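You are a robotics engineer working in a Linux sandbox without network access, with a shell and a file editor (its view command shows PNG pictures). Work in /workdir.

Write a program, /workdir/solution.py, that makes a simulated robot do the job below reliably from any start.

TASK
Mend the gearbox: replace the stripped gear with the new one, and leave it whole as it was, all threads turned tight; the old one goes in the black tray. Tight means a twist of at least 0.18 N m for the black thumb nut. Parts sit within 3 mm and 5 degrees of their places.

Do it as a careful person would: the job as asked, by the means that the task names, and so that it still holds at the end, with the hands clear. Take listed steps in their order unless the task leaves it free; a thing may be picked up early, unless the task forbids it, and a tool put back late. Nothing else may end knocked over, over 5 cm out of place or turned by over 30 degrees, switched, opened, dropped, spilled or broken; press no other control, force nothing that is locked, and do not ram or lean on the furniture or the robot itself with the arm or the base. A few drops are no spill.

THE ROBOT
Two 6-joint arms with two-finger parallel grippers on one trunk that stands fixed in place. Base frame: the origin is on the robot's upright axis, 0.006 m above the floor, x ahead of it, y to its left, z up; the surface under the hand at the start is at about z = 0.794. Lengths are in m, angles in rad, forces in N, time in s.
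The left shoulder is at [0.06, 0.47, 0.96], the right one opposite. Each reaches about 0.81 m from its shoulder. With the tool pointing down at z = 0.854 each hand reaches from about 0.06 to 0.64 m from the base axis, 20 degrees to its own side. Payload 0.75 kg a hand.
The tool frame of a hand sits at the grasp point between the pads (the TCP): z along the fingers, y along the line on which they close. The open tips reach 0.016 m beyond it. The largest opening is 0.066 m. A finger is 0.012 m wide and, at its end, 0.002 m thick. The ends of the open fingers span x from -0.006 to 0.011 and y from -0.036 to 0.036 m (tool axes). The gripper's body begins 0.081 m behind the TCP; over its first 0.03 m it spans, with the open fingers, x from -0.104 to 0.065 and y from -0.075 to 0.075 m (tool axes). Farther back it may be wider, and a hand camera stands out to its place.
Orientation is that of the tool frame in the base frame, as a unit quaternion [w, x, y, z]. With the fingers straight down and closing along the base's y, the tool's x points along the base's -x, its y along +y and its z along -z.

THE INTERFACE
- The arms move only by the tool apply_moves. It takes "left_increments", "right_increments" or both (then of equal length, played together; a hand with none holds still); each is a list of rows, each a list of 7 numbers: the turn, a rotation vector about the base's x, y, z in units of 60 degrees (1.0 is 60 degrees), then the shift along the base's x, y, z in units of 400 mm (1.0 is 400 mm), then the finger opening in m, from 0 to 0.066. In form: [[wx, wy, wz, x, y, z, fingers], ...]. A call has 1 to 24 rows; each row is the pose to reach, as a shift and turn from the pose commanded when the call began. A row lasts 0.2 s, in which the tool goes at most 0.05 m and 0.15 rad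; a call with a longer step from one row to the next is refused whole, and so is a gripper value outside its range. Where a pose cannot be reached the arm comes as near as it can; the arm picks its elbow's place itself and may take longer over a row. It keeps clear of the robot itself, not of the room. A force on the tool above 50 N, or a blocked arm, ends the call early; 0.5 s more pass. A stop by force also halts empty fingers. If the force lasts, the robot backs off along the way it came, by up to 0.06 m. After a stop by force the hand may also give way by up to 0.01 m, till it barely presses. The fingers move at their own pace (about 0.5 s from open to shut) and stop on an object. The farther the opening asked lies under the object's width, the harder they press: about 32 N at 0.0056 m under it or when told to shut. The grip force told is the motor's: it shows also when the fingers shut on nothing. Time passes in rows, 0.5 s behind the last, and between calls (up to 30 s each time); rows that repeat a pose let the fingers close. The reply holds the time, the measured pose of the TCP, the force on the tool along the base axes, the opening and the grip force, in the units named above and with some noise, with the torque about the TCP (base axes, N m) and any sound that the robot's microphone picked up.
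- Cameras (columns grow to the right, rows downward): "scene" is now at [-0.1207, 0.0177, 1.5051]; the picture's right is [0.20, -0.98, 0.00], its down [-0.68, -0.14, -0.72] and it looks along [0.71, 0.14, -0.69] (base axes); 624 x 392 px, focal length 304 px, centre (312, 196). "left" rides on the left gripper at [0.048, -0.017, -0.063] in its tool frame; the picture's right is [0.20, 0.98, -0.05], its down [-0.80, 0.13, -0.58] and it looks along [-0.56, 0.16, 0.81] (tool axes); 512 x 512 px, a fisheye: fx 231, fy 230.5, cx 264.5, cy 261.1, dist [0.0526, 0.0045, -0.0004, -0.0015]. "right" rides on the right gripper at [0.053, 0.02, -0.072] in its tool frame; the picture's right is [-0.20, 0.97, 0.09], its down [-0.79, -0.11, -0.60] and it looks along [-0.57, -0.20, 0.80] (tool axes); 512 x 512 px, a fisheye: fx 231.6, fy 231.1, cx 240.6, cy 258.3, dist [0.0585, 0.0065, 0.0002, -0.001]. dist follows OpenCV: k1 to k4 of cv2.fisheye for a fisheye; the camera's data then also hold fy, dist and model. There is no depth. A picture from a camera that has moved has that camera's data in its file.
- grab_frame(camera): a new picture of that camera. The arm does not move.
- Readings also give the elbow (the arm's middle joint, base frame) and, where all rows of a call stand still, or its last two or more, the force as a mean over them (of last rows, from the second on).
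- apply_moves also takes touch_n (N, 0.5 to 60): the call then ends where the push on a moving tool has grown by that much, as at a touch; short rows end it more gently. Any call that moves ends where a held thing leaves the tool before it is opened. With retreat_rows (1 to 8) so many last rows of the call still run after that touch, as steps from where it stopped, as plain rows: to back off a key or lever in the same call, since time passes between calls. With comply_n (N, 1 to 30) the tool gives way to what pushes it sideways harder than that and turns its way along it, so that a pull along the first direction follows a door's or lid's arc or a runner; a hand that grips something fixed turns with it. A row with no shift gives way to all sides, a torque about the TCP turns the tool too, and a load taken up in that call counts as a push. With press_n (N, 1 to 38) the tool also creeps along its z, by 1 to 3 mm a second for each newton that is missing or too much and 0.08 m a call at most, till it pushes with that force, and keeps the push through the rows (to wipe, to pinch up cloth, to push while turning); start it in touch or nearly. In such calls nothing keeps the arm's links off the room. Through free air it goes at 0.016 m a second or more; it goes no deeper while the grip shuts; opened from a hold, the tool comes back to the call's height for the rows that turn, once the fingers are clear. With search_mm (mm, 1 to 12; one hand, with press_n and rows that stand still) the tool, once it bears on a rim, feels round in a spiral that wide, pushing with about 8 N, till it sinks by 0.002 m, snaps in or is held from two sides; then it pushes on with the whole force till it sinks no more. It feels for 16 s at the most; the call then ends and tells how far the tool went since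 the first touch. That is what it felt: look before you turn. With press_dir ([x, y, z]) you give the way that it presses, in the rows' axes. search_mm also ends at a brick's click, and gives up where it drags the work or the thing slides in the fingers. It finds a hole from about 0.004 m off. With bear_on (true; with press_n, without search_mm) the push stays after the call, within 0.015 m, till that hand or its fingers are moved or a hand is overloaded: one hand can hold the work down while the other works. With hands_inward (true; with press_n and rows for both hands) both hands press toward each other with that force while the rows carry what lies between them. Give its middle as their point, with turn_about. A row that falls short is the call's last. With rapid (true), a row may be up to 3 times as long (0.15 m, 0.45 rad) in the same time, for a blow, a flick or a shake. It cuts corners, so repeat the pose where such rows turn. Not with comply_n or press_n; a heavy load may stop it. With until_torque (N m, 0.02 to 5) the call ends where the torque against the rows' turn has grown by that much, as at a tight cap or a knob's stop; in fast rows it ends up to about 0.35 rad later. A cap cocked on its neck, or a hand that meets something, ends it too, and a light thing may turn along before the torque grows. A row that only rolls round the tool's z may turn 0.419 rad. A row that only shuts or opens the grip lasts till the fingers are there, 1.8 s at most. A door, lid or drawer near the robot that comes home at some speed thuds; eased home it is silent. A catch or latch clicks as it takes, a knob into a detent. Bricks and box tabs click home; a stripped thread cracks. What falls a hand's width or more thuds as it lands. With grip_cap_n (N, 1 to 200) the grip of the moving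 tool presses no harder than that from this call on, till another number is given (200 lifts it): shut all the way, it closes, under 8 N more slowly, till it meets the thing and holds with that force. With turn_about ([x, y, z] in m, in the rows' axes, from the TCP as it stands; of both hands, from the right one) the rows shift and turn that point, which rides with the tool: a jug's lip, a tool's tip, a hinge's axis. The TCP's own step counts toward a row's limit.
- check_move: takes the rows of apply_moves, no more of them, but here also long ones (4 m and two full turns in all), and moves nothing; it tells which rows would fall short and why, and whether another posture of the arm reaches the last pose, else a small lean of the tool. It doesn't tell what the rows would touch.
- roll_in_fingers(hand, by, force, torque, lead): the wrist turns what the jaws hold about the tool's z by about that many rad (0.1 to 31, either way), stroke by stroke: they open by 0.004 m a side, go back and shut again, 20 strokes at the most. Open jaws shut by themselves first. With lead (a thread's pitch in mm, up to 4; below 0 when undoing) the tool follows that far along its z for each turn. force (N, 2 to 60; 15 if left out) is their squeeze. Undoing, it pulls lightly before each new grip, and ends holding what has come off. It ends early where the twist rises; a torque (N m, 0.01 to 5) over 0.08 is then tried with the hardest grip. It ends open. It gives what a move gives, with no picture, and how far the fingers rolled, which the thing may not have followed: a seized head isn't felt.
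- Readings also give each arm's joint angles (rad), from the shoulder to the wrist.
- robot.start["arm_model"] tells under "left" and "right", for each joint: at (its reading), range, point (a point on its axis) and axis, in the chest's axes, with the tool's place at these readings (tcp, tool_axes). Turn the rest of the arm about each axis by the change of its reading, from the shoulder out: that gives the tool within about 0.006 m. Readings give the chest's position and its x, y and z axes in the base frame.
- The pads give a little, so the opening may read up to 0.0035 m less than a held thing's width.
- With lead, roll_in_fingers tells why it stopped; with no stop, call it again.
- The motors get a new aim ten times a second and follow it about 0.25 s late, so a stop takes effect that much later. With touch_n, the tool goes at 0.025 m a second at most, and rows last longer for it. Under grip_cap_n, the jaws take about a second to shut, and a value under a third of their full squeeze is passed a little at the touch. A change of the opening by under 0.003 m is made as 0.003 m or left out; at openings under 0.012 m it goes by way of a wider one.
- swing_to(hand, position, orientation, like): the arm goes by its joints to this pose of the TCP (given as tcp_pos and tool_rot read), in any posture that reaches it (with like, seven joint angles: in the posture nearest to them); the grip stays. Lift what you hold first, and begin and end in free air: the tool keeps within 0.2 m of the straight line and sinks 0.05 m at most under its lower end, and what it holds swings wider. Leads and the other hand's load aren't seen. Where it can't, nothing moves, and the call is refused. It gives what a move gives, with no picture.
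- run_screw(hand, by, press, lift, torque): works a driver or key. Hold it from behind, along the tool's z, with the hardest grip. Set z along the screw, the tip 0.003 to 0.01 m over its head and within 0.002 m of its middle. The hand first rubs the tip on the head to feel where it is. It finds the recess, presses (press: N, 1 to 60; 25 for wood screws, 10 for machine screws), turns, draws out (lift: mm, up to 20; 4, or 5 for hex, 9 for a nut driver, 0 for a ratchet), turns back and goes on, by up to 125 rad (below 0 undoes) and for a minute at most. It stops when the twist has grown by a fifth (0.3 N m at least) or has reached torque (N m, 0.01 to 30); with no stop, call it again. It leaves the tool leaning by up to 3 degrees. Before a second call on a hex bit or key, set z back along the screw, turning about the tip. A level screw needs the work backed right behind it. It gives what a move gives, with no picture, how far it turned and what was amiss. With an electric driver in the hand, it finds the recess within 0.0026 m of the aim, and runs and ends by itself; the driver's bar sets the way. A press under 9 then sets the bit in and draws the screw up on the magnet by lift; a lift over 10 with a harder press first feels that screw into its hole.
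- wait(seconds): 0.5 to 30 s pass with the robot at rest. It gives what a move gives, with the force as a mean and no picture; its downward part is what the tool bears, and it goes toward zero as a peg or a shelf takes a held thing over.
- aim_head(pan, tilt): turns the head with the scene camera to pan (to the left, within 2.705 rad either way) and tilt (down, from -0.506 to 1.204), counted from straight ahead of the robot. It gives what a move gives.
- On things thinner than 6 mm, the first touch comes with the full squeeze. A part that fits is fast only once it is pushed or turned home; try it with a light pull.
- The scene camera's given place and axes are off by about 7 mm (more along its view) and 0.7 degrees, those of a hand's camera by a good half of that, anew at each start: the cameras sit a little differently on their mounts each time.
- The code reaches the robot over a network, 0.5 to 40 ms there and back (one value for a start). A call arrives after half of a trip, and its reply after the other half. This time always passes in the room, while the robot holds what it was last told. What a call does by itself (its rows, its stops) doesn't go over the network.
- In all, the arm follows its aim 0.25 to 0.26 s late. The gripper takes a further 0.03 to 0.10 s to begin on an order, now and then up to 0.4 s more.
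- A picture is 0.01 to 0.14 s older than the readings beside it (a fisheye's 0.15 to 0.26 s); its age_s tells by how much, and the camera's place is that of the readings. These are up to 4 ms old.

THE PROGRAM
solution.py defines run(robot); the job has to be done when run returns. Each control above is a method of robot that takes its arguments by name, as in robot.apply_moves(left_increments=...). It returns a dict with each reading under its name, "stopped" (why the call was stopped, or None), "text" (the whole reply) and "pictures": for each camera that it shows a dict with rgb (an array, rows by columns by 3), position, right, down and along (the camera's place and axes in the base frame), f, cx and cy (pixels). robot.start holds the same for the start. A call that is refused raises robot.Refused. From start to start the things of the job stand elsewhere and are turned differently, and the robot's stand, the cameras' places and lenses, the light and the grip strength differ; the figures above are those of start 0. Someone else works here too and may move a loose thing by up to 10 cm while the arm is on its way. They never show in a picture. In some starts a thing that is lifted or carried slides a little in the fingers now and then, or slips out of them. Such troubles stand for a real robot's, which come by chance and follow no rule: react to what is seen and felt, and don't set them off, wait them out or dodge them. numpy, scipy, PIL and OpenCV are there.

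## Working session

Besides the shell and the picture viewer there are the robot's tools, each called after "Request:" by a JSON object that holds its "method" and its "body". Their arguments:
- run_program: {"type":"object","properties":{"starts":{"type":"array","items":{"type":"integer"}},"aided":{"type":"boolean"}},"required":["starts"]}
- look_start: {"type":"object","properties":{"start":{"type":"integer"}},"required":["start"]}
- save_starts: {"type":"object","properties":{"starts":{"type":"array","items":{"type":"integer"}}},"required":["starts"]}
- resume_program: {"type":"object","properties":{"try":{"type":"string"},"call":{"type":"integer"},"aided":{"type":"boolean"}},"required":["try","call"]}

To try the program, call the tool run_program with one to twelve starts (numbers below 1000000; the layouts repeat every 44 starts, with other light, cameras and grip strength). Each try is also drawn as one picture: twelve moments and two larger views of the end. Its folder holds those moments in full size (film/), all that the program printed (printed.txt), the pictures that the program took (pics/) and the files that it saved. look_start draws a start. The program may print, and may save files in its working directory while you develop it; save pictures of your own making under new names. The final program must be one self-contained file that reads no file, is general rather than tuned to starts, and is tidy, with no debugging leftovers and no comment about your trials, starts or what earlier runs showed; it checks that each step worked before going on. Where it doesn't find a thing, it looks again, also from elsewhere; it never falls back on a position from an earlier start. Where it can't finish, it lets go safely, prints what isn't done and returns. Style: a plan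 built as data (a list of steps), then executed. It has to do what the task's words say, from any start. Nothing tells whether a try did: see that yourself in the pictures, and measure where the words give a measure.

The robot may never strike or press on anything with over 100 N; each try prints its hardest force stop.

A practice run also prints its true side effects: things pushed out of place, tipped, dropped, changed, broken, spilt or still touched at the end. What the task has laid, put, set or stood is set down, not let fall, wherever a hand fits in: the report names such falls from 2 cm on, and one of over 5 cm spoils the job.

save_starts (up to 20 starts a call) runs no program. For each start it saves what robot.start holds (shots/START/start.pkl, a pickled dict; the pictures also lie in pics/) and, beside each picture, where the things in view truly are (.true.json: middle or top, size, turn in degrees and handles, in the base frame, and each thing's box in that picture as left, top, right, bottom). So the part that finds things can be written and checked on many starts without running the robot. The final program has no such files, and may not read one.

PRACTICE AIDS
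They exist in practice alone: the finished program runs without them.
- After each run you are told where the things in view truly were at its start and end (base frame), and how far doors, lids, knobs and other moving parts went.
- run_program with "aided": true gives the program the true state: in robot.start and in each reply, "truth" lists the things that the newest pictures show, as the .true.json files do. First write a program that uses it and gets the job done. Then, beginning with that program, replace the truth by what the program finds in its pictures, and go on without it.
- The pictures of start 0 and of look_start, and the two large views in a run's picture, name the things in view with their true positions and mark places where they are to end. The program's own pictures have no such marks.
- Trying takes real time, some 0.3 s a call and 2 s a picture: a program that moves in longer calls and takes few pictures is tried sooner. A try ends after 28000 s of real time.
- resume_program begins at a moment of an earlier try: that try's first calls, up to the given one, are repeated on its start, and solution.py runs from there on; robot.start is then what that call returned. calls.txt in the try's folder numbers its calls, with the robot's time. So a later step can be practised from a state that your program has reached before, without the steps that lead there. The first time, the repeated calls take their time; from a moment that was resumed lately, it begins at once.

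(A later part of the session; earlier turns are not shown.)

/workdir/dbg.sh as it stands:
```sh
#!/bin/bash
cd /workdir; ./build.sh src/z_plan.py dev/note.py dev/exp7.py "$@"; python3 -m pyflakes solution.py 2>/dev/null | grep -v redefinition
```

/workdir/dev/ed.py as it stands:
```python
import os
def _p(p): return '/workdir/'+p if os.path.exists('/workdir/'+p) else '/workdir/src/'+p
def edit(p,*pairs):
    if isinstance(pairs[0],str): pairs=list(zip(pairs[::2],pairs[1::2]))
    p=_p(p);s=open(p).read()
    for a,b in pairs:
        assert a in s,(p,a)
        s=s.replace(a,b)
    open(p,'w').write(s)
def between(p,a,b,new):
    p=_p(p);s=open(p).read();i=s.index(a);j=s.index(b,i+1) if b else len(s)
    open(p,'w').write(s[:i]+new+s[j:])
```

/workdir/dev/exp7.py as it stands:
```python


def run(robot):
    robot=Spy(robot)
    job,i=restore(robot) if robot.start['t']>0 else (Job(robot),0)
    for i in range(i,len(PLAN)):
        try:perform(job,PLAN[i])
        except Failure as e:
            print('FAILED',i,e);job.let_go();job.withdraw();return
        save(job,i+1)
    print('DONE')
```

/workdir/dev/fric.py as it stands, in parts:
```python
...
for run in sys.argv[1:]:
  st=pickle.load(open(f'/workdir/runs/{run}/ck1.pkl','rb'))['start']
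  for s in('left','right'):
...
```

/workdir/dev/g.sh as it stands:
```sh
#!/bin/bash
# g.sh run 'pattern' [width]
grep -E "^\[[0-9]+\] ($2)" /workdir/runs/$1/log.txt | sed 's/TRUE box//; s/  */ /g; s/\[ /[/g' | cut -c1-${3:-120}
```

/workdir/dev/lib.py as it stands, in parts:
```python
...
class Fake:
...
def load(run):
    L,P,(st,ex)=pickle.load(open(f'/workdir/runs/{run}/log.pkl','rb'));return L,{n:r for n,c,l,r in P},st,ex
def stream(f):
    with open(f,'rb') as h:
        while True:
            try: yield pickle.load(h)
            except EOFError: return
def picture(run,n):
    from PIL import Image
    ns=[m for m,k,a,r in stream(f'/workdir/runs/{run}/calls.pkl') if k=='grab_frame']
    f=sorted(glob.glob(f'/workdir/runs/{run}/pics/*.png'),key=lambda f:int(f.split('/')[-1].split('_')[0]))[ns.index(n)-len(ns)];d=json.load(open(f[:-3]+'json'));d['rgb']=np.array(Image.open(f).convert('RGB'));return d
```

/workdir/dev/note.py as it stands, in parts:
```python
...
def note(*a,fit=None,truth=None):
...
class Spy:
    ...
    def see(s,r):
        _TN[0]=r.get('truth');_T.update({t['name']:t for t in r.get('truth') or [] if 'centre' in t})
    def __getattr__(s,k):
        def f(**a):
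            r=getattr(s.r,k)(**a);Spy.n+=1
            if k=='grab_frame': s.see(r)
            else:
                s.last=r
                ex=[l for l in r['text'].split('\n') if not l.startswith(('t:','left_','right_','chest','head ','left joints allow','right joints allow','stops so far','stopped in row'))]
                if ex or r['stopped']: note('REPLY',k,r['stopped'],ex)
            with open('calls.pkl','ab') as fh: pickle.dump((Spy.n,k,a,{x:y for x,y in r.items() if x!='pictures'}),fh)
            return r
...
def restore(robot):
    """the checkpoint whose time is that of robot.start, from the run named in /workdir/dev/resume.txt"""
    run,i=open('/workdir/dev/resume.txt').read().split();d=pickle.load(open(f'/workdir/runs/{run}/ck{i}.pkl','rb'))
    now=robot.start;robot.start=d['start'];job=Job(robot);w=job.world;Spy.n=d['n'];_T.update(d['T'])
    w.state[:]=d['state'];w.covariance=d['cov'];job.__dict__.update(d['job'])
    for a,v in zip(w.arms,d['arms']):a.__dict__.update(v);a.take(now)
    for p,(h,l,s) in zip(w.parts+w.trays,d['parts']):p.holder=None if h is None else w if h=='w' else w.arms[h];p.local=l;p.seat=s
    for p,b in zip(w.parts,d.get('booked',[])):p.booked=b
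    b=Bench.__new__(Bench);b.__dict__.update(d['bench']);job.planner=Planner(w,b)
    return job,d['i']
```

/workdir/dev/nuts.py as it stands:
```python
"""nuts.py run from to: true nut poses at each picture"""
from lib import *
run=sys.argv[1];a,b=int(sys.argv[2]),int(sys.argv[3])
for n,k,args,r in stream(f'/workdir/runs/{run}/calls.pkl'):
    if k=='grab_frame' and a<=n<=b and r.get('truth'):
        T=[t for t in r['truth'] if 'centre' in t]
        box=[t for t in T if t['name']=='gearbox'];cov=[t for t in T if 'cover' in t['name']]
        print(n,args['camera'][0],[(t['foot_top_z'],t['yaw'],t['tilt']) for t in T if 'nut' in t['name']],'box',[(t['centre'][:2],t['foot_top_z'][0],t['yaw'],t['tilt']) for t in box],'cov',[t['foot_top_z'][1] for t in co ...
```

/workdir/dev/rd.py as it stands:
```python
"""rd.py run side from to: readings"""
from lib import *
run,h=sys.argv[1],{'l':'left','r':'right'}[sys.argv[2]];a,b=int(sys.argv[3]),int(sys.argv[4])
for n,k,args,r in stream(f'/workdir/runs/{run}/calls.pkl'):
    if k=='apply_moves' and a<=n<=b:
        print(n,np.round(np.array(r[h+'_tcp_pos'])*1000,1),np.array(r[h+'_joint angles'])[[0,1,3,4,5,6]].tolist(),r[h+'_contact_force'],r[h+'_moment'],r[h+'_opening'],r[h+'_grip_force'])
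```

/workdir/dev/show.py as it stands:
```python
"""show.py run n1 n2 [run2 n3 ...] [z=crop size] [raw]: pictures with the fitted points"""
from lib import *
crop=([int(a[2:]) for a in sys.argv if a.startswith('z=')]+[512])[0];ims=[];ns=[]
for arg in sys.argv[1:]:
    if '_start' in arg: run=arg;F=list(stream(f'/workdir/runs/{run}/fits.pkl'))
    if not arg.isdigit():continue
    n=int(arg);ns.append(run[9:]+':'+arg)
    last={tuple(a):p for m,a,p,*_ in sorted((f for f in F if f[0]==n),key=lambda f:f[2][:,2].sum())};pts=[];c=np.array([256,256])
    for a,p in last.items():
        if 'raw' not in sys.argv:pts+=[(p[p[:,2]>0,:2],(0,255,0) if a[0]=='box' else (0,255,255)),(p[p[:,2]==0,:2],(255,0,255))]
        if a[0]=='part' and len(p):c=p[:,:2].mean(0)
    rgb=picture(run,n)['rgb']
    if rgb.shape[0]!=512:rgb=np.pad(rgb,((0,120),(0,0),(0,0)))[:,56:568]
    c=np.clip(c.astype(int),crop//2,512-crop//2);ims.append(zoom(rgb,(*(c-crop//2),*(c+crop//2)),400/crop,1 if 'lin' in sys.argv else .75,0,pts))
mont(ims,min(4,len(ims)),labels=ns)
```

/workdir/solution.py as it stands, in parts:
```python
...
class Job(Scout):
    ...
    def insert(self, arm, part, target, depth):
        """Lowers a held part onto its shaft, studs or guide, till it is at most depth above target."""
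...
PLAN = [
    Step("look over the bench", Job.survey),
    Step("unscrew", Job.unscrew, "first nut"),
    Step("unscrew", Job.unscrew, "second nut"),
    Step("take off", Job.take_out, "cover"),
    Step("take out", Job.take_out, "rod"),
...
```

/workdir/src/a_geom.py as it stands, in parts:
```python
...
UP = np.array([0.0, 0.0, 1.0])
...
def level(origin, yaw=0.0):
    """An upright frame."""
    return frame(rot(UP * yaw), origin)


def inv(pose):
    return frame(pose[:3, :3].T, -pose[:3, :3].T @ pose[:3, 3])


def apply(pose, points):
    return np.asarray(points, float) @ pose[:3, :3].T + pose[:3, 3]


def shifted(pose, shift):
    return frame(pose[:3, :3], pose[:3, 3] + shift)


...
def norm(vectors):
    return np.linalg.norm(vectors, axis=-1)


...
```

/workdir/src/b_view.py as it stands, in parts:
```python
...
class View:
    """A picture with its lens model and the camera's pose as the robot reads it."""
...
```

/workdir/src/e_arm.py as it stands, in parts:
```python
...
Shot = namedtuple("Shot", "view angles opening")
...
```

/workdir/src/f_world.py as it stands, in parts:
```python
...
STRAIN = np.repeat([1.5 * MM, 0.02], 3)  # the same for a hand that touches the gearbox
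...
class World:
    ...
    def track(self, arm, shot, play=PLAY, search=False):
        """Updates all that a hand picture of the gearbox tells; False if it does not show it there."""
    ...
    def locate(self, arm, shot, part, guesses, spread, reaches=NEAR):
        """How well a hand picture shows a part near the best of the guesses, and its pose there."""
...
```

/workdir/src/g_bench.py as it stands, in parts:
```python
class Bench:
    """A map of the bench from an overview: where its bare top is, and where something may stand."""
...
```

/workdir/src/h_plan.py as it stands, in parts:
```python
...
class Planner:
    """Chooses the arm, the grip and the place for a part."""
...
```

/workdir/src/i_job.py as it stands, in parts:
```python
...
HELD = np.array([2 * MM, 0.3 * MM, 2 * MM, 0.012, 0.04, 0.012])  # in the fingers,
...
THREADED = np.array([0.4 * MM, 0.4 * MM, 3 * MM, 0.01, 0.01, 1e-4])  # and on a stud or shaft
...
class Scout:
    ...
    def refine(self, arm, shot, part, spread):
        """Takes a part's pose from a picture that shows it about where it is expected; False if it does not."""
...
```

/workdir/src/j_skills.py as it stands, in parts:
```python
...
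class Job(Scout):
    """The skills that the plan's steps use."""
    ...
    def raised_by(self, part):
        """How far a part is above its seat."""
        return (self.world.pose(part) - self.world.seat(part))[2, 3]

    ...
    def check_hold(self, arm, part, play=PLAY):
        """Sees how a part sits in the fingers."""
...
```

View /workdir/dev/m.png

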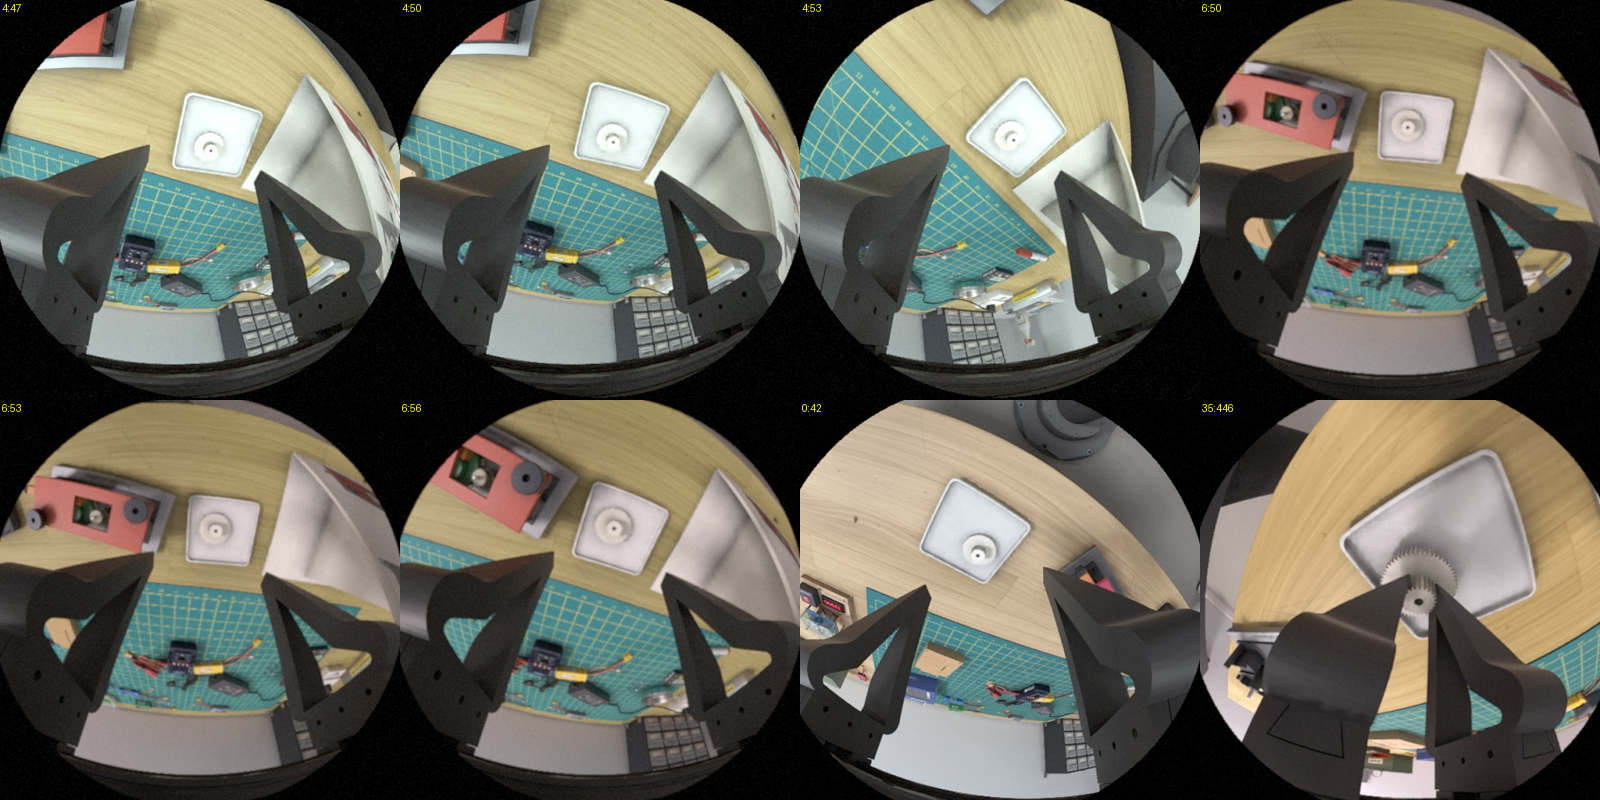

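```bash
cd /workdir && dev/g.sh 022_start35 'CHECK' | tail -2
cat >> dev/note.py <<'EOF'
_JOB=[None]
def dump_state(n,camera):
    job=_JOB[0]
    if job is None: return
    w=job.world
    def h(p): return None if p.holder is None else 'w' if p.holder is w else w.arms.index(p.holder)
    import traceback
    d=dict(n=n,camera=camera,state=w.state.copy(),cov=w.covariance,arms=[{k:getattr(a,k) for k in _ARM} for a in w.arms],parts=[(h(p),p.local,p.seat) for p in w.parts+w.trays],booked=[p.booked for p in w.parts],
        stack=[f.name for f in traceback.extract_stack()][:-2])
    with open('states.pkl','ab') as f: pickle.dump(d,f)
EOF
python3 - <<'EOF'
import sys;sys.path.insert(0,'/workdir/dev')
from ed import *
edit('dev/note.py',"if k=='grab_frame': s.see(r)","if k=='grab_frame': s.see(r);dump_state(Spy.n,a['camera'])")
edit('dev/exp7.py',"    for i in range(i,len(PLAN)):","    _JOB[0]=job\n    for i in range(i,len(PLAN)):")
EOF
cat > dev/replay.py <<'EOF'
"""replay.py RUN: replays an old run's own solution.py on its log, to write states.pkl"""
import sys,os,pickle,shutil
import lib
run=sys.argv[1];d=f'/workdir/runs/{run}';os.makedirs(f'/tmp/rp_{run}',exist_ok=True);os.chdir(f'/tmp/rp_{run}')
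for f in os.listdir('.'):os.remove(f)
src=open(d+'/solution.py').read()
extra=open('/workdir/dev/note.py').read();extra=extra[extra.index('_JOB=[None]'):]
src=src.replace("if k=='grab_frame': s.see(r)","if k=='grab_frame': s.see(r);dump_state(Spy.n,a['camera'])").replace("    for i in range(i,len(PLAN)):","    _JOB[0]=job\n    for i in range(i,len(PLAN)):")+'\n'+extra
G={};exec(compile(src,'sol','exec'),G)
calls=lib.stream(d+'/calls.pkl')
class R:
    class Refused(Exception):pass
    start=pickle.load(open(d+'/ck1.pkl','rb'))['start']
    def __getattr__(s,k):
        def f(**a):
            n,kk,aa,r=next(calls);assert kk==k,(n,k,kk)
            if k=='grab_frame': r=dict(r,pictures={a['camera']:lib.picture(run,n)})
            return r
        return f
try:G['run'](R())
except (AssertionError,StopIteration) as e:print('diverged',e)
shutil.copy('states.pkl',d)
EOF
python3 - <<'EOF'
import sys;sys.path.insert(0,'/workdir/dev')
from ed import *
edit('dev/lib.py',"""    ns=[m for m,k,a,r in stream(f'/workdir/runs/{run}/calls.pkl') if k=='grab_frame']
""","""    if run not in _NS:_NS[run]=[m for m,k,a,r in stream(f'/workdir/runs/{run}/calls.pkl') if k=='grab_frame']
    ns=_NS[run]
""","def picture(run,n):","_NS={}\ndef picture(run,n):")
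EOF
cd dev; export OMP_NUM_THREADS=1 OPENBLAS_NUM_THREADS=1; time (printf '%s\n' 022_start{0,22,35,4,6,7} | xargs -P2 -I{} sh -c 'python3 replay.py {} 2>&1 | tail -2')
```

```text
[1642] CHECKPOINT 16 call 1642 t 1955.7 cpu 49
[1644] CHECKPOINT 17 call 1644 t 1960.3 cpu 49
put back the cover: the gearbox is not where it was
FAILED 11 it went wrong 6 times
put in the new gear: the new gear is not where it was
DONE
put in the new gear: the new gear is not where it was
FAILED 7 it went wrong 6 times
put in the new gear: the new gear does not go into its seat
DONE
put in the new gear: the new gear is not where it was
FAILED 7 it went wrong 6 times
take off the cover: the gearbox moved with the cover
DONE
real	2m12.859s
user	3m48.664s
sys	0m1.750s
```

```bash
cd /workdir/dev && cat > off.py <<'EOF'
"""situations(run) yields (n, job, arm, shot, truth, stack) for every picture, with the job as it was before that picture was used"""
from lib import *
import lib
def situations(run,ns=None,want=None):
    d=f'/workdir/runs/{run}';ck=pickle.load(open(sorted(glob.glob(d+'/ck*.pkl'))[0],'rb'))
    job=Job(Fake(ck['start']));w=job.world
    b=Bench.__new__(Bench);b.__dict__.update(ck['bench']);job.planner=Planner(w,b);job.__dict__.update(ck['job'])
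    T={n:{t['name']:t for t in r.get('truth') or [] if 'centre' in t} for n,k,a,r in stream(d+'/calls.pkl') if k=='grab_frame'}
    for s in stream(d+'/states.pkl'):
        if ns is not None and s['n'] not in ns: continue
        w.state[:]=s['state'];w.covariance=s['cov']
        for a,v in zip(w.arms,s['arms']):a.__dict__.update(v)
        for p,(h,l,_) in zip(w.parts+w.trays,s['parts']):p.holder=None if h is None else w if h=='w' else w.arms[h];p.local=l
        for p,b in zip(w.parts,s['booked']):p.booked=b
        arm=([a for a in w.arms if a.side==s['camera']]+[None])[0]
        if want and not want(job,arm,s['stack']):continue
        view=View(picture(run,s['n']))
        yield s['n'],job,arm,Shot(view,arm.angles,arm.opening) if arm else view,T[s['n']],s['stack']
def sit(run,n): return next(situations(run,[n]))
EOF
python3 - <<'EOF'
from off import *
n,job,arm,shot,T,st=sit('022_start4',47)
for k,t in T.items():print(k,t['centre'],t.get('foot_top_z'),t.get('yaw'),t.get('tilt'),t.get('size'))
print(st)
n,job,arm,shot,T,st=sit('022_start35',451)
for k,t in T.items():print(k,t['centre'],t.get('foot_top_z'),t.get('yaw'),t.get('tilt'),t.get('size'))
print(st,job.world.state[:5])
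EOF
python3 show.py 022_start4 47 022_start6 50 022_start0 42 022_start35 446 451 490 022_start0 472 022_start6 514 raw z=140 lin
```

```text
gearbox [0.33, 0.029, 0.823] [0.795, 0.852] -78.0 0 [0.171, 0.08, 0.056]
blue gear [0.328, 0.066, 0.817] [0.808, 0.826] -78.0 0 [0.037, 0.037, 0.017]
new gear [0.4, 0.247, 0.808] [0.799, 0.816] -50.0 0 [0.037, 0.037, 0.017]
green gear [0.339, 0.014, 0.83] [0.822, 0.839] -78.0 0 [0.037, 0.037, 0.017]
orange pusher rod [0.332, -0.024, 0.834] [0.828, 0.839] -78.0 0 [0.088, 0.009, 0.01]
red gearbox cover [0.33, 0.029, 0.842] [0.84, 0.844] -78.0 0 [0.144, 0.055, 0.005]
black thumb nut [0.359, -0.023, 0.853] [0.846, 0.859] 139.0 0 [0.024, 0.024, 0.013]
stripped gear [0.333, 0.04, 0.824] [0.815, 0.832] -78.0 0 [0.037, 0.037, 0.017]
white spares tray [0.387, 0.252, 0.8] [0.795, 0.805] -78.0 0 [0.098, 0.098, 0.01]
charge current dial [0.634, 0.21, 0.83] None None None None
yellow pack main plug [0.586, 0.373, 0.802] [0.798, 0.807] 72.0 91 [0.016, 0.008, 0.02]
balance charger [0.653, 0.209, 0.812] [0.798, 0.826] -92.0 0 [0.059, 0.102, 0.028]
black banana plug [0.667, 0.169, 0.811] [0.807, 0.815] -2.0 90 [0.008, 0.008, 0.048]
yellow pack black wire [0.638, 0.347, 0.804] None None None None
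['<module>', 'run', 'perform', 'survey', 'seek', 'view', 'snap']
gearbox [0.332, -0.001, 0.824] [0.793, 0.855] -121.0 0 [0.188, 0.088, 0.062]
blue gear [0.358, 0.03, 0.817] [0.807, 0.826] -121.0 0 [0.04, 0.04, 0.019]
new gear [0.341, 0.002, 0.871] [0.861, 0.881] -22.0 1 [0.04, 0.04, 0.019]
green gear [0.433, -0.298, 0.802] [0.793, 0.812] -150.0 0 [0.04, 0.04, 0.019]
orange pusher rod [0.334, -0.263, 0.799] [0.793, 0.804] -180.0 0 [0.097, 0.01, 0.012]
red gearbox cover [0.451, -0.096, 0.795] [0.793, 0.798] -90.0 0 [0.159, 0.061, 0.005]
black thumb nut [0.435, -0.223, 0.8] [0.793, 0.807] 163.0 0 [0.026, 0.026, 0.015]
stripped gear [0.332, -0.17, 0.806] [0.797, 0.815] -131.0 0 [0.04, 0.04, 0.019]
black tray [0.34, -0.169, 0.804] [0.793, 0.815] -87.0 0 [0.096, 0.096, 0.022]
white spares tray [0.343, 0.19, 0.797] [0.793, 0.802] -98.0 0 [0.095, 0.095, 0.009]
dart magazine [0.659, -0.131, 0.807] [0.796, 0.818] -92.0 0 [0.092, 0.118, 0.023]
charge current dial [0.669, 0.168, 0.828] None None None None
charge lead connector [0.719, 0.043, 0.8] [0.796, 0.804] -36.0 90 [0.016, 0.008, 0.029]
black banana plug [0.703, 0.129, 0.809] [0.805, 0.813] 0.0 90 [0.008, 0.008, 0.048]
['<module>', 'run', 'perform', 'put_in', 'insert', 'see', 'check_hold', 'snap'] [ 0.33 -0.01  0.79 -2.12  1.04]
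```

View /workdir/dev/m.png

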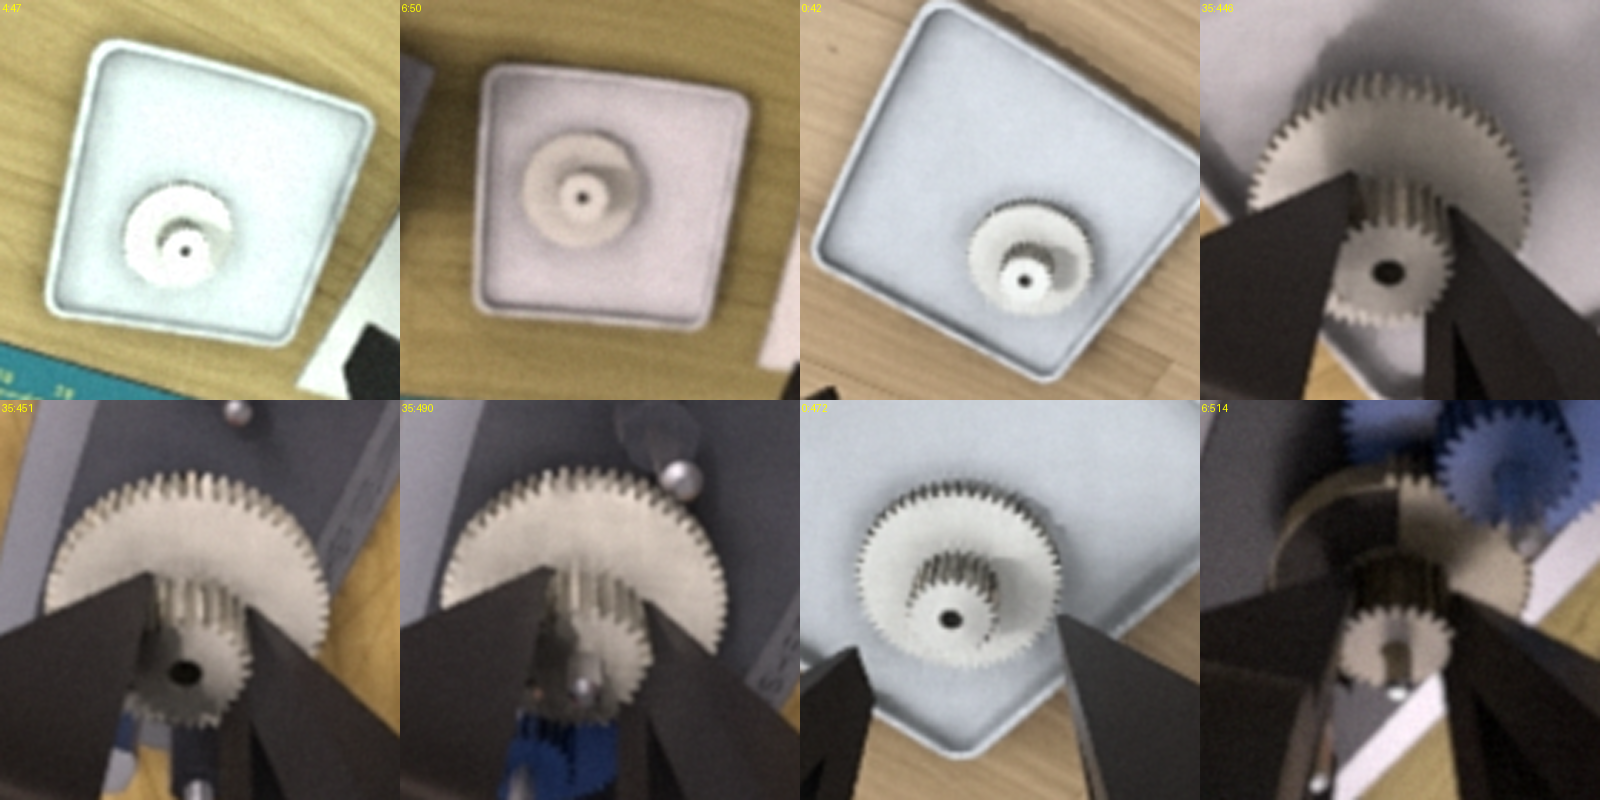

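```bash
cd /workdir && grep -E "^\[(33[5-9]|34[0-9]|35[0-9]|36[0-9])\]" runs/022_start6/log.txt | grep -vE "\] (go|trim|reach|box) " | cut -c1-150 | head -40; cd dev; python3 rd.py 022_start6 l 340 352; python3 rd.py 022_start6 r 340 352
```

```text
[339] part second nut 44 0.98 [ 0.2  0.1 -3.   0.3  5.4 -0. ]
[339] hold 0.0263 [ 1.1  0.1 21.9] [ 0.3  6.9 -0. ] True TRUE box [0.408, 0.19, 0.836] -101.0 0 err [-1.4 -3.8] 3.6 -0.6 1.073
[339] nut 4.47 0.0263 10.34
[342] part second nut 44 0.95 [ 0.   0.1 -0.  -3.4 12.5 -0. ]
[342] part second nut 44 0.95 [ 0.   0.1 -0.1 -3.2 11.9 -0. ]
[342] hold 0.0263 [ 1.2  0.1 21.9] [-3.4 19.4  0. ] True TRUE box [0.408, 0.19, 0.836] -101.0 0 err [-1.4 -4. ] 3.6 -0.6 1.073
[342] nut 7.73 0.0263 13.65
[350] MISHAP the fingers do not hold the second nut
[351] letgo second nut 0.0009 True [413.5 119.  871.1]
[360] part second nut 31 0.06 [-0.   0.1  1.2 -0.6 -0.   0. ]
[360] part second nut 23 0.13 [-0.   0.2  3.3 -1.2 -0.2  0. ]
[363] part second nut 0 0.0 [0. 0. 0. 0. 0. 0.]
[363] part second nut 26 0.58 [ 3.  -8.2  4.4  0.2  0.  -0.8]
[363] part second nut 40 0.35 [ 2.5 -1.3  0.7 -0.1  0.2 -2.4]
[363] part second nut 0 0.0 [0. 0. 0. 0. 0. 0.]
[366] part second nut 46 0.26 [-0.1 -3.1 -1.5 -0.1 -0.   0.6]
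[366] part second nut 57 0.33 [ 3.7 -1.4 -4.   0.  -0.  -6.1]
[366] part second nut 2 0.05 [-0.9  2.3  1.6  0.   0.   0. ]
[366] part second nut 57 0.25 [-4.4  0.6 -5.2 -0.  -0.   0.2]
340 [415.1 125.1 890.9] [0.759, 0.564, 1.316, 0.03, 1.271, 2.902] [2.2, -1.8, -3.1] [-0.03, -0.11, -0.03] 0.0263 12.9
343 [415.1 125.2 891. ] [0.759, 0.564, 1.316, 0.03, 1.271, 2.902] [3.9, -3.4, 1.1] [0.1, 0.06, 0.03] 0.0263 12.6
344 [415.1 125.2 891. ] [0.759, 0.564, 1.316, 0.03, 1.271, 2.902] [3.6, -3.8, 0.4] [0.1, 0.04, 0.01] 0.0452 0.0
345 [412.8 126.1 889.3] [0.759, 0.564, 1.321, 0.035, 1.274, -2.885] [-2.8, 2.5, -1.1] [-0.1, -0.05, 0.04] 0.0452 0.1
346 [414.1 125.2 889.9] [0.754, 0.569, 1.312, 0.047, 1.278, -2.894] [-5.6, 6.2, -0.2] [-0.09, -0.15, 0.04] 0.0452 0.1
347 [417.9 124.1 892.2] [0.752, 0.569, 1.3, 0.044, 1.274, -2.896] [-4.1, 3.2, -1.2] [-0.1, -0.16, -0.05] 0.0452 0.1
348 [419.1 123.8 892.2] [0.75, 0.569, 1.3, 0.042, 1.271, -2.896] [4.0, -3.1, -0.8] [-0.07, -0.16, 0.02] 0.0452 0.1
349 [415.9 124.7 892.4] [0.75, 0.569, 1.3, 0.049, 1.285, -2.897] [-2.1, 1.4, -1.8] [-0.08, -0.16, -0.03] 0.0452 0.1
350 [416.  124.5 892.4] [0.75, 0.569, 1.3, 0.049, 1.285, -2.897] [1.0, 0.1, 0.6] [0.09, 0.08, 0.01] 0.0212 0.1
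352 [415.8 124.7 892.4] [0.75, 0.569, 1.3, 0.049, 1.285, -2.897] [-3.2, 4.2, -1.5] [-0.1, -0.17, -0.02] 0.0009 0.1
340 [ 235.3 -413.9 1184.7] [0.271, -0.648, 1.726, 0.038, 1.794, -0.026] [1.0, 1.4, 0.7] [-0.06, 0.01, -0.02] 0.066 0.1
343 [ 235.3 -413.9 1184.7] [0.271, -0.648, 1.726, 0.038, 1.794, -0.026] [1.1, 0.5, 0.6] [0.01, 0.0, 0.0] 0.066 0.1
344 [ 235.3 -413.9 1184.7] [0.271, -0.648, 1.726, 0.038, 1.794, -0.026] [0.4, 1.2, 0.6] [-0.03, -0.01, -0.05] 0.066 0.0
345 [ 235.3 -413.9 1184.7] [0.271, -0.648, 1.726, 0.038, 1.794, -0.026] [0.3, 0.7, 0.5] [-0.03, -0.02, -0.01] 0.066 0.1
346 [ 235.3 -413.9 1184.7] [0.271, -0.648, 1.726, 0.038, 1.794, -0.026] [-0.6, 0.4, 0.1] [-0.02, -0.05, -0.06] 0.066 0.0
347 [ 235.3 -413.9 1184.7] [0.271, -0.648, 1.726, 0.038, 1.794, -0.026] [1.8, 1.4, 1.3] [0.01, -0.04, 0.01] 0.066 0.0
348 [ 235.3 -413.9 1184.7] [0.271, -0.648, 1.726, 0.038, 1.794, -0.026] [0.9, 1.4, 0.8] [-0.02, -0.05, -0.03] 0.066 0.0
349 [ 235.3 -413.9 1184.7] [0.271, -0.648, 1.726, 0.038, 1.794, -0.026] [1.0, -0.4, 0.0] [-0.04, -0.04, 0.0] 0.066 0.0
350 [ 235.3 -413.9 1184.7] [0.271, -0.648, 1.726, 0.038, 1.794, -0.026] [1.2, 1.2, 0.9] [-0.02, -0.04, -0.03] 0.066 0.1
352 [ 235.3 -413.9 1184.7] [0.271, -0.648, 1.726, 0.038, 1.794, -0.026] [1.4, 1.9, 0.0] [-0.03, -0.01, 0.0] 0.066 0.1
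```

```bash
cd /workdir/dev; python3 nuts.py 022_start6 300 420 | cut -c1-150; ./g.sh 022_start6 'nut|MISHAP|found|CHECK|crack' | sed -n 1,60p | cut -c1-80 | tr '\n' ';'; python3 show.py 022_start6 331 339 342 360 raw z=300 2>&1 | tail -1
```

```text
310 l [([0.804, 0.819], -80.0, 0), ([0.867, 0.882], -138.0, 0)] box [([0.408, 0.19], 0.804, -101.0, 0)] cov [0.86]
322 l [([0.804, 0.819], -80.0, 0), ([0.867, 0.882], -168.0, 0)] box [([0.408, 0.19], 0.804, -101.0, 0)] cov [0.86]
325 l [([0.804, 0.819], -80.0, 0), ([0.869, 0.885], -168.0, 1)] box [([0.408, 0.19], 0.804, -101.0, 0)] cov [0.86]
339 l [([0.804, 0.819], -80.0, 0), ([0.866, 0.882], 162.0, 1)] box [([0.408, 0.19], 0.804, -101.0, 0)] cov [0.86]
342 l [([0.804, 0.819], -80.0, 0), ([0.87, 0.885], 162.0, 1)] box [([0.408, 0.19], 0.804, -101.0, 0)] cov [0.86]
360 l [([0.804, 0.819], -80.0, 0), ([0.807, 0.822], -172.0, 180)] box [([0.408, 0.189], 0.804, -101.0, 0)] cov [0.86]
363 l [([0.804, 0.819], -80.0, 0), ([0.807, 0.822], -172.0, 180)] box [([0.408, 0.189], 0.804, -101.0, 0)] cov [0.86]
366 l [([0.804, 0.819], -80.0, 0), ([0.807, 0.822], -172.0, 180)] box [([0.408, 0.189], 0.804, -101.0, 0)] cov [0.86]
370 l [([0.804, 0.819], -80.0, 0), ([0.807, 0.822], -172.0, 180)] box [([0.408, 0.189], 0.804, -101.0, 0)] cov [0.86]
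375 l [([0.804, 0.819], -80.0, 0), ([0.807, 0.822], -172.0, 180)] box [([0.408, 0.189], 0.804, -101.0, 0)] cov [0.86]
380 l [([0.804, 0.819], -80.0, 0), ([0.807, 0.822], -172.0, 180)] box [([0.408, 0.189], 0.804, -101.0, 0)] cov [0.86]
385 l [([0.804, 0.819], -80.0, 0), ([0.807, 0.822], -172.0, 180)] box [([0.407, 0.19], 0.804, -101.0, 0)] cov [0.861]
388 l [([0.804, 0.819], -80.0, 0), ([0.807, 0.822], -172.0, 180)] box [([0.407, 0.19], 0.804, -101.0, 0)] cov [0.884]
398 l [([0.804, 0.819], -80.0, 0), ([0.807, 0.822], -172.0, 180)] box [([0.407, 0.19], 0.804, -101.0, 0)] cov [0.86]
402 l [([0.804, 0.819], -80.0, 0), ([0.807, 0.822], -172.0, 180)] box [([0.407, 0.19], 0.804, -101.0, 0)] cov [0.86]
407 l [([0.804, 0.819], -80.0, 0), ([0.807, 0.822], -172.0, 180)] box [([0.407, 0.19], 0.804, -101.0, 0)] cov [0.86]
415 l [([0.804, 0.819], -80.0, 0), ([0.807, 0.822], -172.0, 180)] box [([0.408, 0.19], 0.804, -101.0, 0)] cov [0.86]
418 l [([0.804, 0.819], -80.0, 0), ([0.807, 0.822], -172.0, 180)] box [([0.408, 0.19], 0.804, -101.0, 0)] cov [0.882]
[45] found black tray [412.7 -60.7 813.4];[50] found white tray [427. 363. 813.4];[84] found new gear [715. -220.7 803. ];[85] CHECKPOINT 1 call 85 t 149.9 cpu 12;[104] nut -2.22 0.0257 6.97;[104] crack -0.08 -0.09;[108] nut -0.15 0.0257 8.67;[117] nut 1.18 0.026 6.69;[130] nut 1.66 0.026 8.97;[139] nut 2.79 0.0261 8.83;[149] nut 3.82 0.026 10.03;[162] nut 4.78 0.026 10.98;[172] nut 5.55 0.0261 11.8;[175] nut 8.6 0.0261 14.7;[195] CHECKPOINT 2 call 195 t 296.6 cpu 16;[210] nut -0.7 0.0254 2.29;[210] crack -0.04 -0.05;[214] nut 0.99 0.0254 3.45;[227] nut 1.46 0.0259 7.68;[240] nut 2.89 0.0263 12.16;[253] nut 3.89 0.026 8.85;[265] nut 4.61 0.0257 9.82;[276] nut 4.46 0.026 11.74;[287] nut 4.6 0.026 9.64;[296] nut 4.28 0.026 9.44;[310] nut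 4.76 0.0261 10.6;[322] nut 5.16 0.0259 10.1;[325] nut 7.67 0.0259 12.63;[339] nut 4.47 0.0263 10.34;[342] nut 7.73 0.0263 13.65;[350] MISHAP the fingers do not hold the second nut;[370] found second nut [427.1 8. 808.5];[371] CHECKPOINT 3 call 371 t 542.3 cpu 22;[389] MISHAP the gearbox moved with the cover;[432] CHECKPOINT 4 call 432 t 611.5 cpu 26;[466] CHECKPOINT 5 call 466 t 645.7 cpu 27;[497] CHECKPOINT 6 call 497 t 675.9 cpu 28;[514] MISHAP the stripped gear has shifted in the fingers;[558] CHECKPOINT 7 call 558 t 741.7 cpu 30;[566] MISHAP the new gear is not where it was;[581] found new gear [732.7 -171.7 808.8];[585] MISHAP the new gear is not where it was;[600] found new gear [721.1 -242.4 814.7];[604] MISHAP the new gear is not where it was;[626] found new gear [714.3 -195.9 799.9];[630] MISHAP the new gear is not where it was;[645] found new gear [725.7 -174. 808.3];[650] MISHAP the new gear is not where it was;[666] found new gear [719.6 -236.6 813.1];[670] MISHAP the new gear is not where it was;ValueError: 331 is not in list
```

```bash
cd /workdir/dev; for r in 022_start{0,22,35,4,7}; do echo $r; ./g.sh $r 'nut|CHECK|twist|seated|align|MISH' 200| awk '{if($2=="nut")printf "%s ",$3; else if($2=="CHECKPOINT") printf "|%s\n",$3; else if($2=="twist") printf "T%s(%s %s %s) ",$3,$(NF-3),$(NF-2),$(NF-1); else {$1="";printf "{%s} ",$0}}' | grep -v '^|' | cut -c1-330; done
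```

```text
022_start0
-0.66 0.81 1.56 2.38 3.32 4.36 5.08 5.11 6.18 6.07 7.66 12.53 |2
-1.64 -0.06 0.61 1.48 2.73 2.78 4.23 5.96 10.37 |3
{ MISHAP the rod has shifted in the fingers} |5
{ MISHAP the new gear is not where it was} { seated new gear [-0.3 -0.6 1.5 -5.5 3.7 0. ]} |8
{ seated green gear [0.1 0.1 0.1 5.2 -6.9 -0. ]} |9
{ seated rod [0.4 0.6 -1.6 -3.7 10.7 -21.9]} |10
{ align [56.9 -8.5 33.4]} |11
{ seated cover [0.5 0.6 -0.1 -1.6 2. 1.4]} |12
5.37 4.61 3.71 2.74 T26(0.02 0.05 0.04) 1.77 T26(0.08 0.01 0.07) 0.56 T26(0.08 0.08 0.02) -0.02 T20(0.39 0.33 0.47) -1.09 T9(0.34 0.39 0.41) -0.16 { seated first nut [0.4 -0.8 -0.5 5.6 -1.6 -0. ]} |13
3.16 2.46 1.17 T26(0.0 0.03 0.01) 0.61 T26(-0.01 0.0 0.04) -0.24 T26(0.01 0.05 0.05) -1.43 T26(0.04 0.06 -0.02) -2.28 T20(0.31 0.28 0.35) -0.08 T5(0.41 0.47 0.46) -2.44 { seated second nut [0.1 -0.6 -1.4 3.7 -3.7 0. ]} |14
{ align [56.2 -8.6 33.5]} |16
022_start22
-0.05 0.68 1.27 2.22 2.99 3.93 5.79 12.74 |2
0.76 2.36 2.69 3.45 4.35 9.73 13.27 |3
{ seated new gear [0.6 -0.2 0.7 -1.3 -5.6 -0. ]} |8
{ seated green gear [-0.5 0.2 -1.1 2.3 -5.7 0. ]} |9
{ seated rod [0.2 -1. -0.1 0.1 -1.8 4.4]} |10
{ align [55.5 -9.9 34.8]} |11
{ MISHAP the gearbox is not where it was} { MISHAP the gearbox is not where it was} { MISHAP the gearbox is not where it was} { MISHAP the gearbox is not where it was} { MISHAP the gearbox is not where it was} { MISHAP the gearbox is not where it was} 
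022_start35
-0.42 0.88 2.0 3.09 4.19 4.89 5.78 5.96 7.07 7.11 7.23 10.85 |2
1.25 0.45 1.5 2.3 3.11 4.05 5.03 5.62 5.6 7.25 7.89 11.54 12.64 |3
{ MISHAP the new gear does not go into its seat} { MISHAP the new gear does not go into its seat} { MISHAP the new gear does not go into its seat} { seated new gear [-0.4 -0.1 0.8 -0.8 -2.7 0. ]} |8
{ seated green gear [-0.3 -0.1 -0.4 -5.9 -3.1 -0. ]} |9
{ seated rod [1.7 -0. -0.4 1.6 4.1 -9.7]} |10
{ align [57.2 -9. 34.5]} { seated rod [-0.4 0.3 -0.1 0.8 -1.9 14.2]} { align [55.2 -8.9 34.8]} |11
{ seated cover [0.6 -0.3 -0. -2.6 -0.5 2.4]} |12
5.71 5.46 3.54 3.19 T26(-0.01 0.03 0.01) 2.43 T26(0.04 0.01 0.02) 1.37 T26(0.03 0.06 0.04) 0.4 T26(0.04 0.03 0.02) -1.05 T14(0.26 0.14 0.2) 0.37 T7(0.35 0.38 0.44) -0.12 { seated first nut [-0.2 0. -0.2 2.2 -2.2 -0. ]} |13
6.55 5.55 4.42 3.35 T26(0.01 0.0 0.05) 3.46 T26(-0.03 0.0 0.03) 2.58 T26(0.01 0.01 0.04) 1.76 T26(0.03 -0.01 -0.01) 0.89 T12(0.36 0.37 0.39) -0.54 T6(0.38 0.38 0.42) -0.43 { seated second nut [0.1 -0. -0.1 2. 2.1 0. ]} |14
{ align [54.9 -8.8 34.8]} |16
022_start4
1.61 2.67 3.1 3.97 4.87 5.18 5.65 5.68 6.33 10.11 |2
0.95 2.26 2.94 3.53 4.66 4.82 5.25 5.24 9.65 9.4 |3
{ MISHAP the new gear is not where it was} { MISHAP the new gear is not where it was} { MISHAP the new gear is not where it was} { MISHAP the new gear is not where it was} { MISHAP the new gear is not where it was} { MISHAP the new gear is not where it was} 
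022_start7
0.13 1.17 1.95 2.94 3.73 4.53 4.63 5.32 8.59 |2
0.31 2.01 2.68 3.36 4.22 8.35 14.07 |3
{ MISHAP the gearbox moved with the cover} |4
{ seated new gear [-0.4 -0.3 1.5 -0.4 2.6 -0. ]} |8
{ seated green gear [0. 0.2 0.6 2.5 1.3 0. ]} |9
{ seated rod [-1.4 -0.3 0.5 1.1 -0.2 2.7]} |10
{ align [54.1 -9.7 35.4]} |11
{ seated cover [0.7 -0.1 0.1 1.9 -0.8 2.4]} |12
4.38 3.51 2.9 1.86 T26(0.06 0.03 0.06) 1.04 T26(0.0 0.04 0.05) 0.1 T21(0.32 0.41 0.4) -0.17 T12(0.29 0.33 0.34) -0.21 { seated first nut [0.2 -0.2 -0.1 2.5 -1.3 -0. ]} |13
3.55 2.89 1.75 T26(0.03 0.03 0.04) 0.27 T26(0.0 0.06 0.02) -0.34 T29(0.33 0.32 0.25) -0.41 T12(0.17 0.28 0.3) -0.37 { seated second nut [-0.1 -0.1 -0.2 2.2 -1.6 -0. ]} |14
{ align [48.1 -10.1 35.4]} { seated rod [-0.7 -0.5 0.4 1.4 -1.4 -32. ]} { align [54.7 -9.8 35.4]} |16
```

```bash
cd /workdir/dev; cat > e_nut.py <<'EOF'
from off import *
for run in sys.argv[1:]:
    A=[];B=[];C=[]
    TT={n:[t for t in r.get('truth') or [] if 'centre' in t] for n,k,a,r in stream(f'/workdir/runs/{run}/calls.pkl') if k=='grab_frame'}
    for n,job,arm,shot,T,st in situations(run,want=lambda j,a,s:'watch' in s):
        w=job.world;nut=[p for p in w.nuts if p.holder is arm][0]
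        loc=nut.local.copy()
        job.refine(arm,shot,nut,HELD);w.track(arm,shot,STRAIN)
        a=job.raised_by(nut)*1000
        seat=w.seat(nut)
        t=min([t for t in TT[n] if 'nut' in t['name']],key=lambda t:norm(t['centre']-w.pose(nut)[:3,3]))
        true=(t['foot_top_z'][0]-T['red gearbox cover']['foot_top_z'][1])*1000
        eye=(arm.pose@arm.mount)[:3,3];p=apply(w.pose(nut),(0,0,.012));ray=p-eye
        s=((seat[:3,3]-p)[:2]@ray[:2])/(ray[:2]@ray[:2]);b=a+s*ray[2]*1000
        share,pose=w.locate(arm,shot,nut,[shifted(seat,UP*a/1000)],THREADED)
        c=(pose-seat)[2,3]*1000
        A.append(a-true);B.append(b-true);C.append(c-true)
    print(run,len(A),*[f'{np.mean(x):.2f}±{np.std(x):.2f} [{np.min(x):.1f},{np.max(x):.1f}]' for x in (A,B,C)])
EOF
export OMP_NUM_THREADS=1 OPENBLAS_NUM_THREADS=1; python3 e_nut.py 022_start{0,22,35} & python3 e_nut.py 022_start{4,6,7}; wait
```

```text
022_start4 20 -0.16±0.71 [-1.0,1.3] 0.21±0.92 [-1.5,1.7] -0.24±0.82 [-1.5,1.4]
022_start6 23 -1.73±0.51 [-2.7,-0.8] -1.47±0.84 [-3.6,0.3] -1.73±0.41 [-2.5,-1.0]
022_start7 31 -0.17±0.57 [-1.7,0.7] 0.08±0.63 [-1.1,1.6] -0.15±0.51 [-1.4,0.6]
022_start0 39 -0.84±1.05 [-2.8,1.5] -0.51±0.95 [-2.4,1.8] -0.89±0.82 [-2.7,0.6]
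022_start22 15 -0.06±0.32 [-0.7,0.4] -0.43±1.48 [-4.9,1.0] -0.40±0.82 [-3.0,0.4]
022_start35 45 -0.61±0.64 [-1.7,1.2] -0.53±0.75 [-1.7,1.3] -0.72±0.68 [-1.8,1.0]
```

```bash
cd /workdir/dev; cat > e_gear.py <<'EOF'
"""held gears: successive check_holds, carried on from each other"""
from off import *
def truerel(T,name,k):
    b=T['gearbox'];t=T[name];B=level((*b['centre'][:2],b['foot_top_z'][0]),np.radians(b['yaw']))
    return apply(inv(B),(*t['centre'][:2],(t['centre'][2]+np.mean(t['foot_top_z']))/2))*1000
for run in [a for a in sys.argv[1:] if '_start' in a]:
    last={};E=[]
    for n,job,arm,shot,T,st in situations(run,want=lambda j,a,s:'check_hold' in s and any(p.holder is a for p in (j.world.green,j.world.old,j.world.new))):
        w=job.world;part=[p for p in w.parts if p.holder is arm][0]
        first='pick' in st and not(last.get('pick') and n-last['n']<8)
        if not first: part.local=last['local']
        else: print('\n',run[9:],part.name[:3],n,end=': ')
        arm.snap=lambda:shot;FITS.clear()
        try: job.check_hold(arm,part,STRAIN)
        except Mishap as e: print('MIS',end='')
        last=dict(n=n,pick='pick' in st,local=part.local)
        g=apply(part.local,part.grip*w.size)*1000;tl=np.arctan2(part.local[0,2],-part.local[2,2])
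        s=f'{g[0]:.1f},{g[2]:.1f},{tl*100:.0f}/{max(f.share for f in FITS if len(f.x)==6)*100:.0f}'
        if job.tracked and 'gearbox' in T and part.name in T and norm((w.pose(part)-w.box)[:2,3])<.08:
            e=apply(inv(w.box)@w.pose(part),(0,0,.009*w.size))*1000-truerel(T,part.name,w.size);E.append(e);s+=f'({norm(e[:2]):.1f},{e[2]:.1f})'
        print(s,end=' ')
    print('\n  rms',np.sqrt(np.mean(np.square(E),0)),'mean',np.mean(E,0))
EOF
export OMP_NUM_THREADS=1 OPENBLAS_NUM_THREADS=1; python3 e_gear.py 022_start{0,22,35} >/tmp/a & python3 e_gear.py 022_start{4,6,7} >/tmp/b; wait; cat /tmp/a /tmp/b
```

```text
 0 gre 413: 3.0,15.5,21/75(1.2,0.9) 2.8,15.9,21/80(0.5,-0.1) 
 0 str 445: 2.6,14.4,-1/61(0.6,0.7) 2.3,15.1,-1/68(0.9,0.4) 
 0 new 502: 2.8,16.8,-8/73 3.1,14.4,-0/74 
 0 new 543: 5.6,14.6,21/95 5.9,14.1,20/95 5.2,14.7,19/86(0.5,1.5) 5.5,14.2,19/90(0.5,1.7) 5.8,13.5,18/88(0.3,1.7) 5.6,14.0,18/89(0.5,1.5) 5.8,13.6,18/87(1.1,1.5) 
 0 gre 626: 3.3,15.7,18/78 3.3,15.5,19/75 3.9,14.8,20/78(0.8,0.2) 3.9,14.8,19/74(1.1,0.5) 3.8,15.0,18/73(1.2,0.3) 
  rms [0.6  0.58 1.1 ] mean [ 0.18 -0.27  0.9 ]

 22 gre 370: 3.5,19.9,9/81(0.6,-0.5) 3.3,20.5,8/72(0.5,-1.2) 
 22 str 411: 2.4,15.3,-7/75(0.6,0.9) 1.9,16.1,-7/81(0.6,0.4) 
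 22 new 452: 1.8,17.1,-18/77 1.7,17.1,-17/76 2.5,15.8,-22/69(1.0,-0.6) 2.7,15.7,-24/72(0.8,-0.3) 3.7,14.4,-29/68(1.2,0.4) 
 22 gre 502: 2.8,15.9,-12/82 2.8,16.1,-12/80 3.1,15.2,-10/81(0.6,-1.0) 3.1,15.2,-9/81(0.8,-0.7) 3.0,15.6,-11/78(1.0,-1.2) 
  rms [0.57 0.56 0.78] mean [ 0.04 -0.24 -0.38]

 35 gre 373: 3.2,16.2,-1/73(0.2,-0.5) 3.3,16.1,-3/79(0.3,-0.1) 
 35 str 404: 1.7,16.1,-1/70(0.9,0.5) 1.2,16.9,0/87(1.5,0.1) 
 35 new 443: 1.8,14.3,0/78 2.0,13.6,1/76 5.1,11.5,6/64(2.3,1.7) 5.1,11.2,5/66(2.3,2.2) 4.4,10.7,3/71(1.4,2.5) 5.1,10.9,9/65(2.2,2.2) 4.4,10.9,8/74(1.6,2.8) 4.8,10.6,10/76(1.8,2.5) 4.3,11.0,8/73(1.4,2.8) 
 35 new 607: 1.6,16.2,2/80 1.7,16.1,2/74 4.6,13.7,8/70(2.5,2.0) 4.5,13.9,9/73(3.1,1.6) 3.6,12.5,12/67(2.3,2.5) 3.9,12.6,14/70(1.7,2.8) 3.4,12.1,15/72(1.0,2.6) 3.7,12.2,16/78(1.9,2.3) 3.2,11.2,16/74(1.8,2.7) 
 35 new 737: 1.9,17.8,11/87 2.1,17.5,11/85 4.0,15.2,12/72(2.7,2.4) 3.9,14.8,11/78(1.8,2.7) 4.1,13.7,11/76(1.4,2.6) 4.6,13.6,13/78(2.4,2.7) 4.3,12.8,14/75(0.7,2.3) 4.6,12.7,16/77(1.8,2.3) 4.4,11.5,16/79(0.7,2.4) 
 35 new 863: 2.3,16.7,-12/84 2.1,17.0,-12/89 2.4,14.8,-8/78(0.3,1.4) 2.1,15.4,-8/84(0.7,0.8) 2.3,15.0,-7/68(0.8,1.2) 
 35 gre 911: 3.0,15.3,-1/82 2.7,15.9,-1/73 2.7,16.2,-2/78(0.4,-0.3) 3.0,14.1,5/66(0.5,1.3) 2.2,15.7,5/67(1.2,-0.6) 
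  rms [1.51 0.69 2.07] mean [0.98 0.39 1.76]

 4 gre 375: 0.9,15.1,2/79(0.3,1.3) 0.9,15.4,-1/79(0.6,1.5) 
 4 str 411: 1.9,18.1,11/84(0.4,0.4) 2.3,17.5,10/79(0.9,1.4) 
  rms [0.43 0.37 1.24] mean [ 0.41 -0.17  1.15]

 6 gre 481: 2.8,14.5,-2/65(1.3,0.5) 2.6,14.5,-2/67(1.1,0.5) 
 6 str 514: MIS2.5,17.2,-32/52(0.6,0.8) 
 6 str 537: 2.9,15.0,-20/63(0.1,1.4) 3.3,17.0,-29/78(0.5,-0.2) 
  rms [0.42 0.73 0.79] mean [-0.28 -0.63  0.59]

 7 gre 368: 1.5,14.8,-20/91(0.4,0.8) 1.2,15.6,-21/92(0.1,0.4) 
 7 str 398: 2.1,16.8,-29/78(0.6,0.1) 1.9,17.3,-30/89(0.4,0.4) 
 7 str 435: 5.2,15.6,-23/79 5.2,15.7,-22/67 
 7 new 475: -1.7,14.1,2/66 -1.7,14.0,3/69 -1.8,14.2,1/80(1.1,0.3) -1.7,14.0,1/84(1.0,0.3) -1.2,13.0,5/71(0.8,0.7) 
 7 gre 529: 3.4,14.4,-20/87 3.3,15.0,-22/81 3.2,15.1,-22/85(0.4,0.5) 3.2,14.8,-21/93(0.5,0.7) 3.4,14.2,-21/92(0.5,0.8) 
  rms [0.52 0.36 0.55] mean [ 0.02 -0.12  0.5 ]
```

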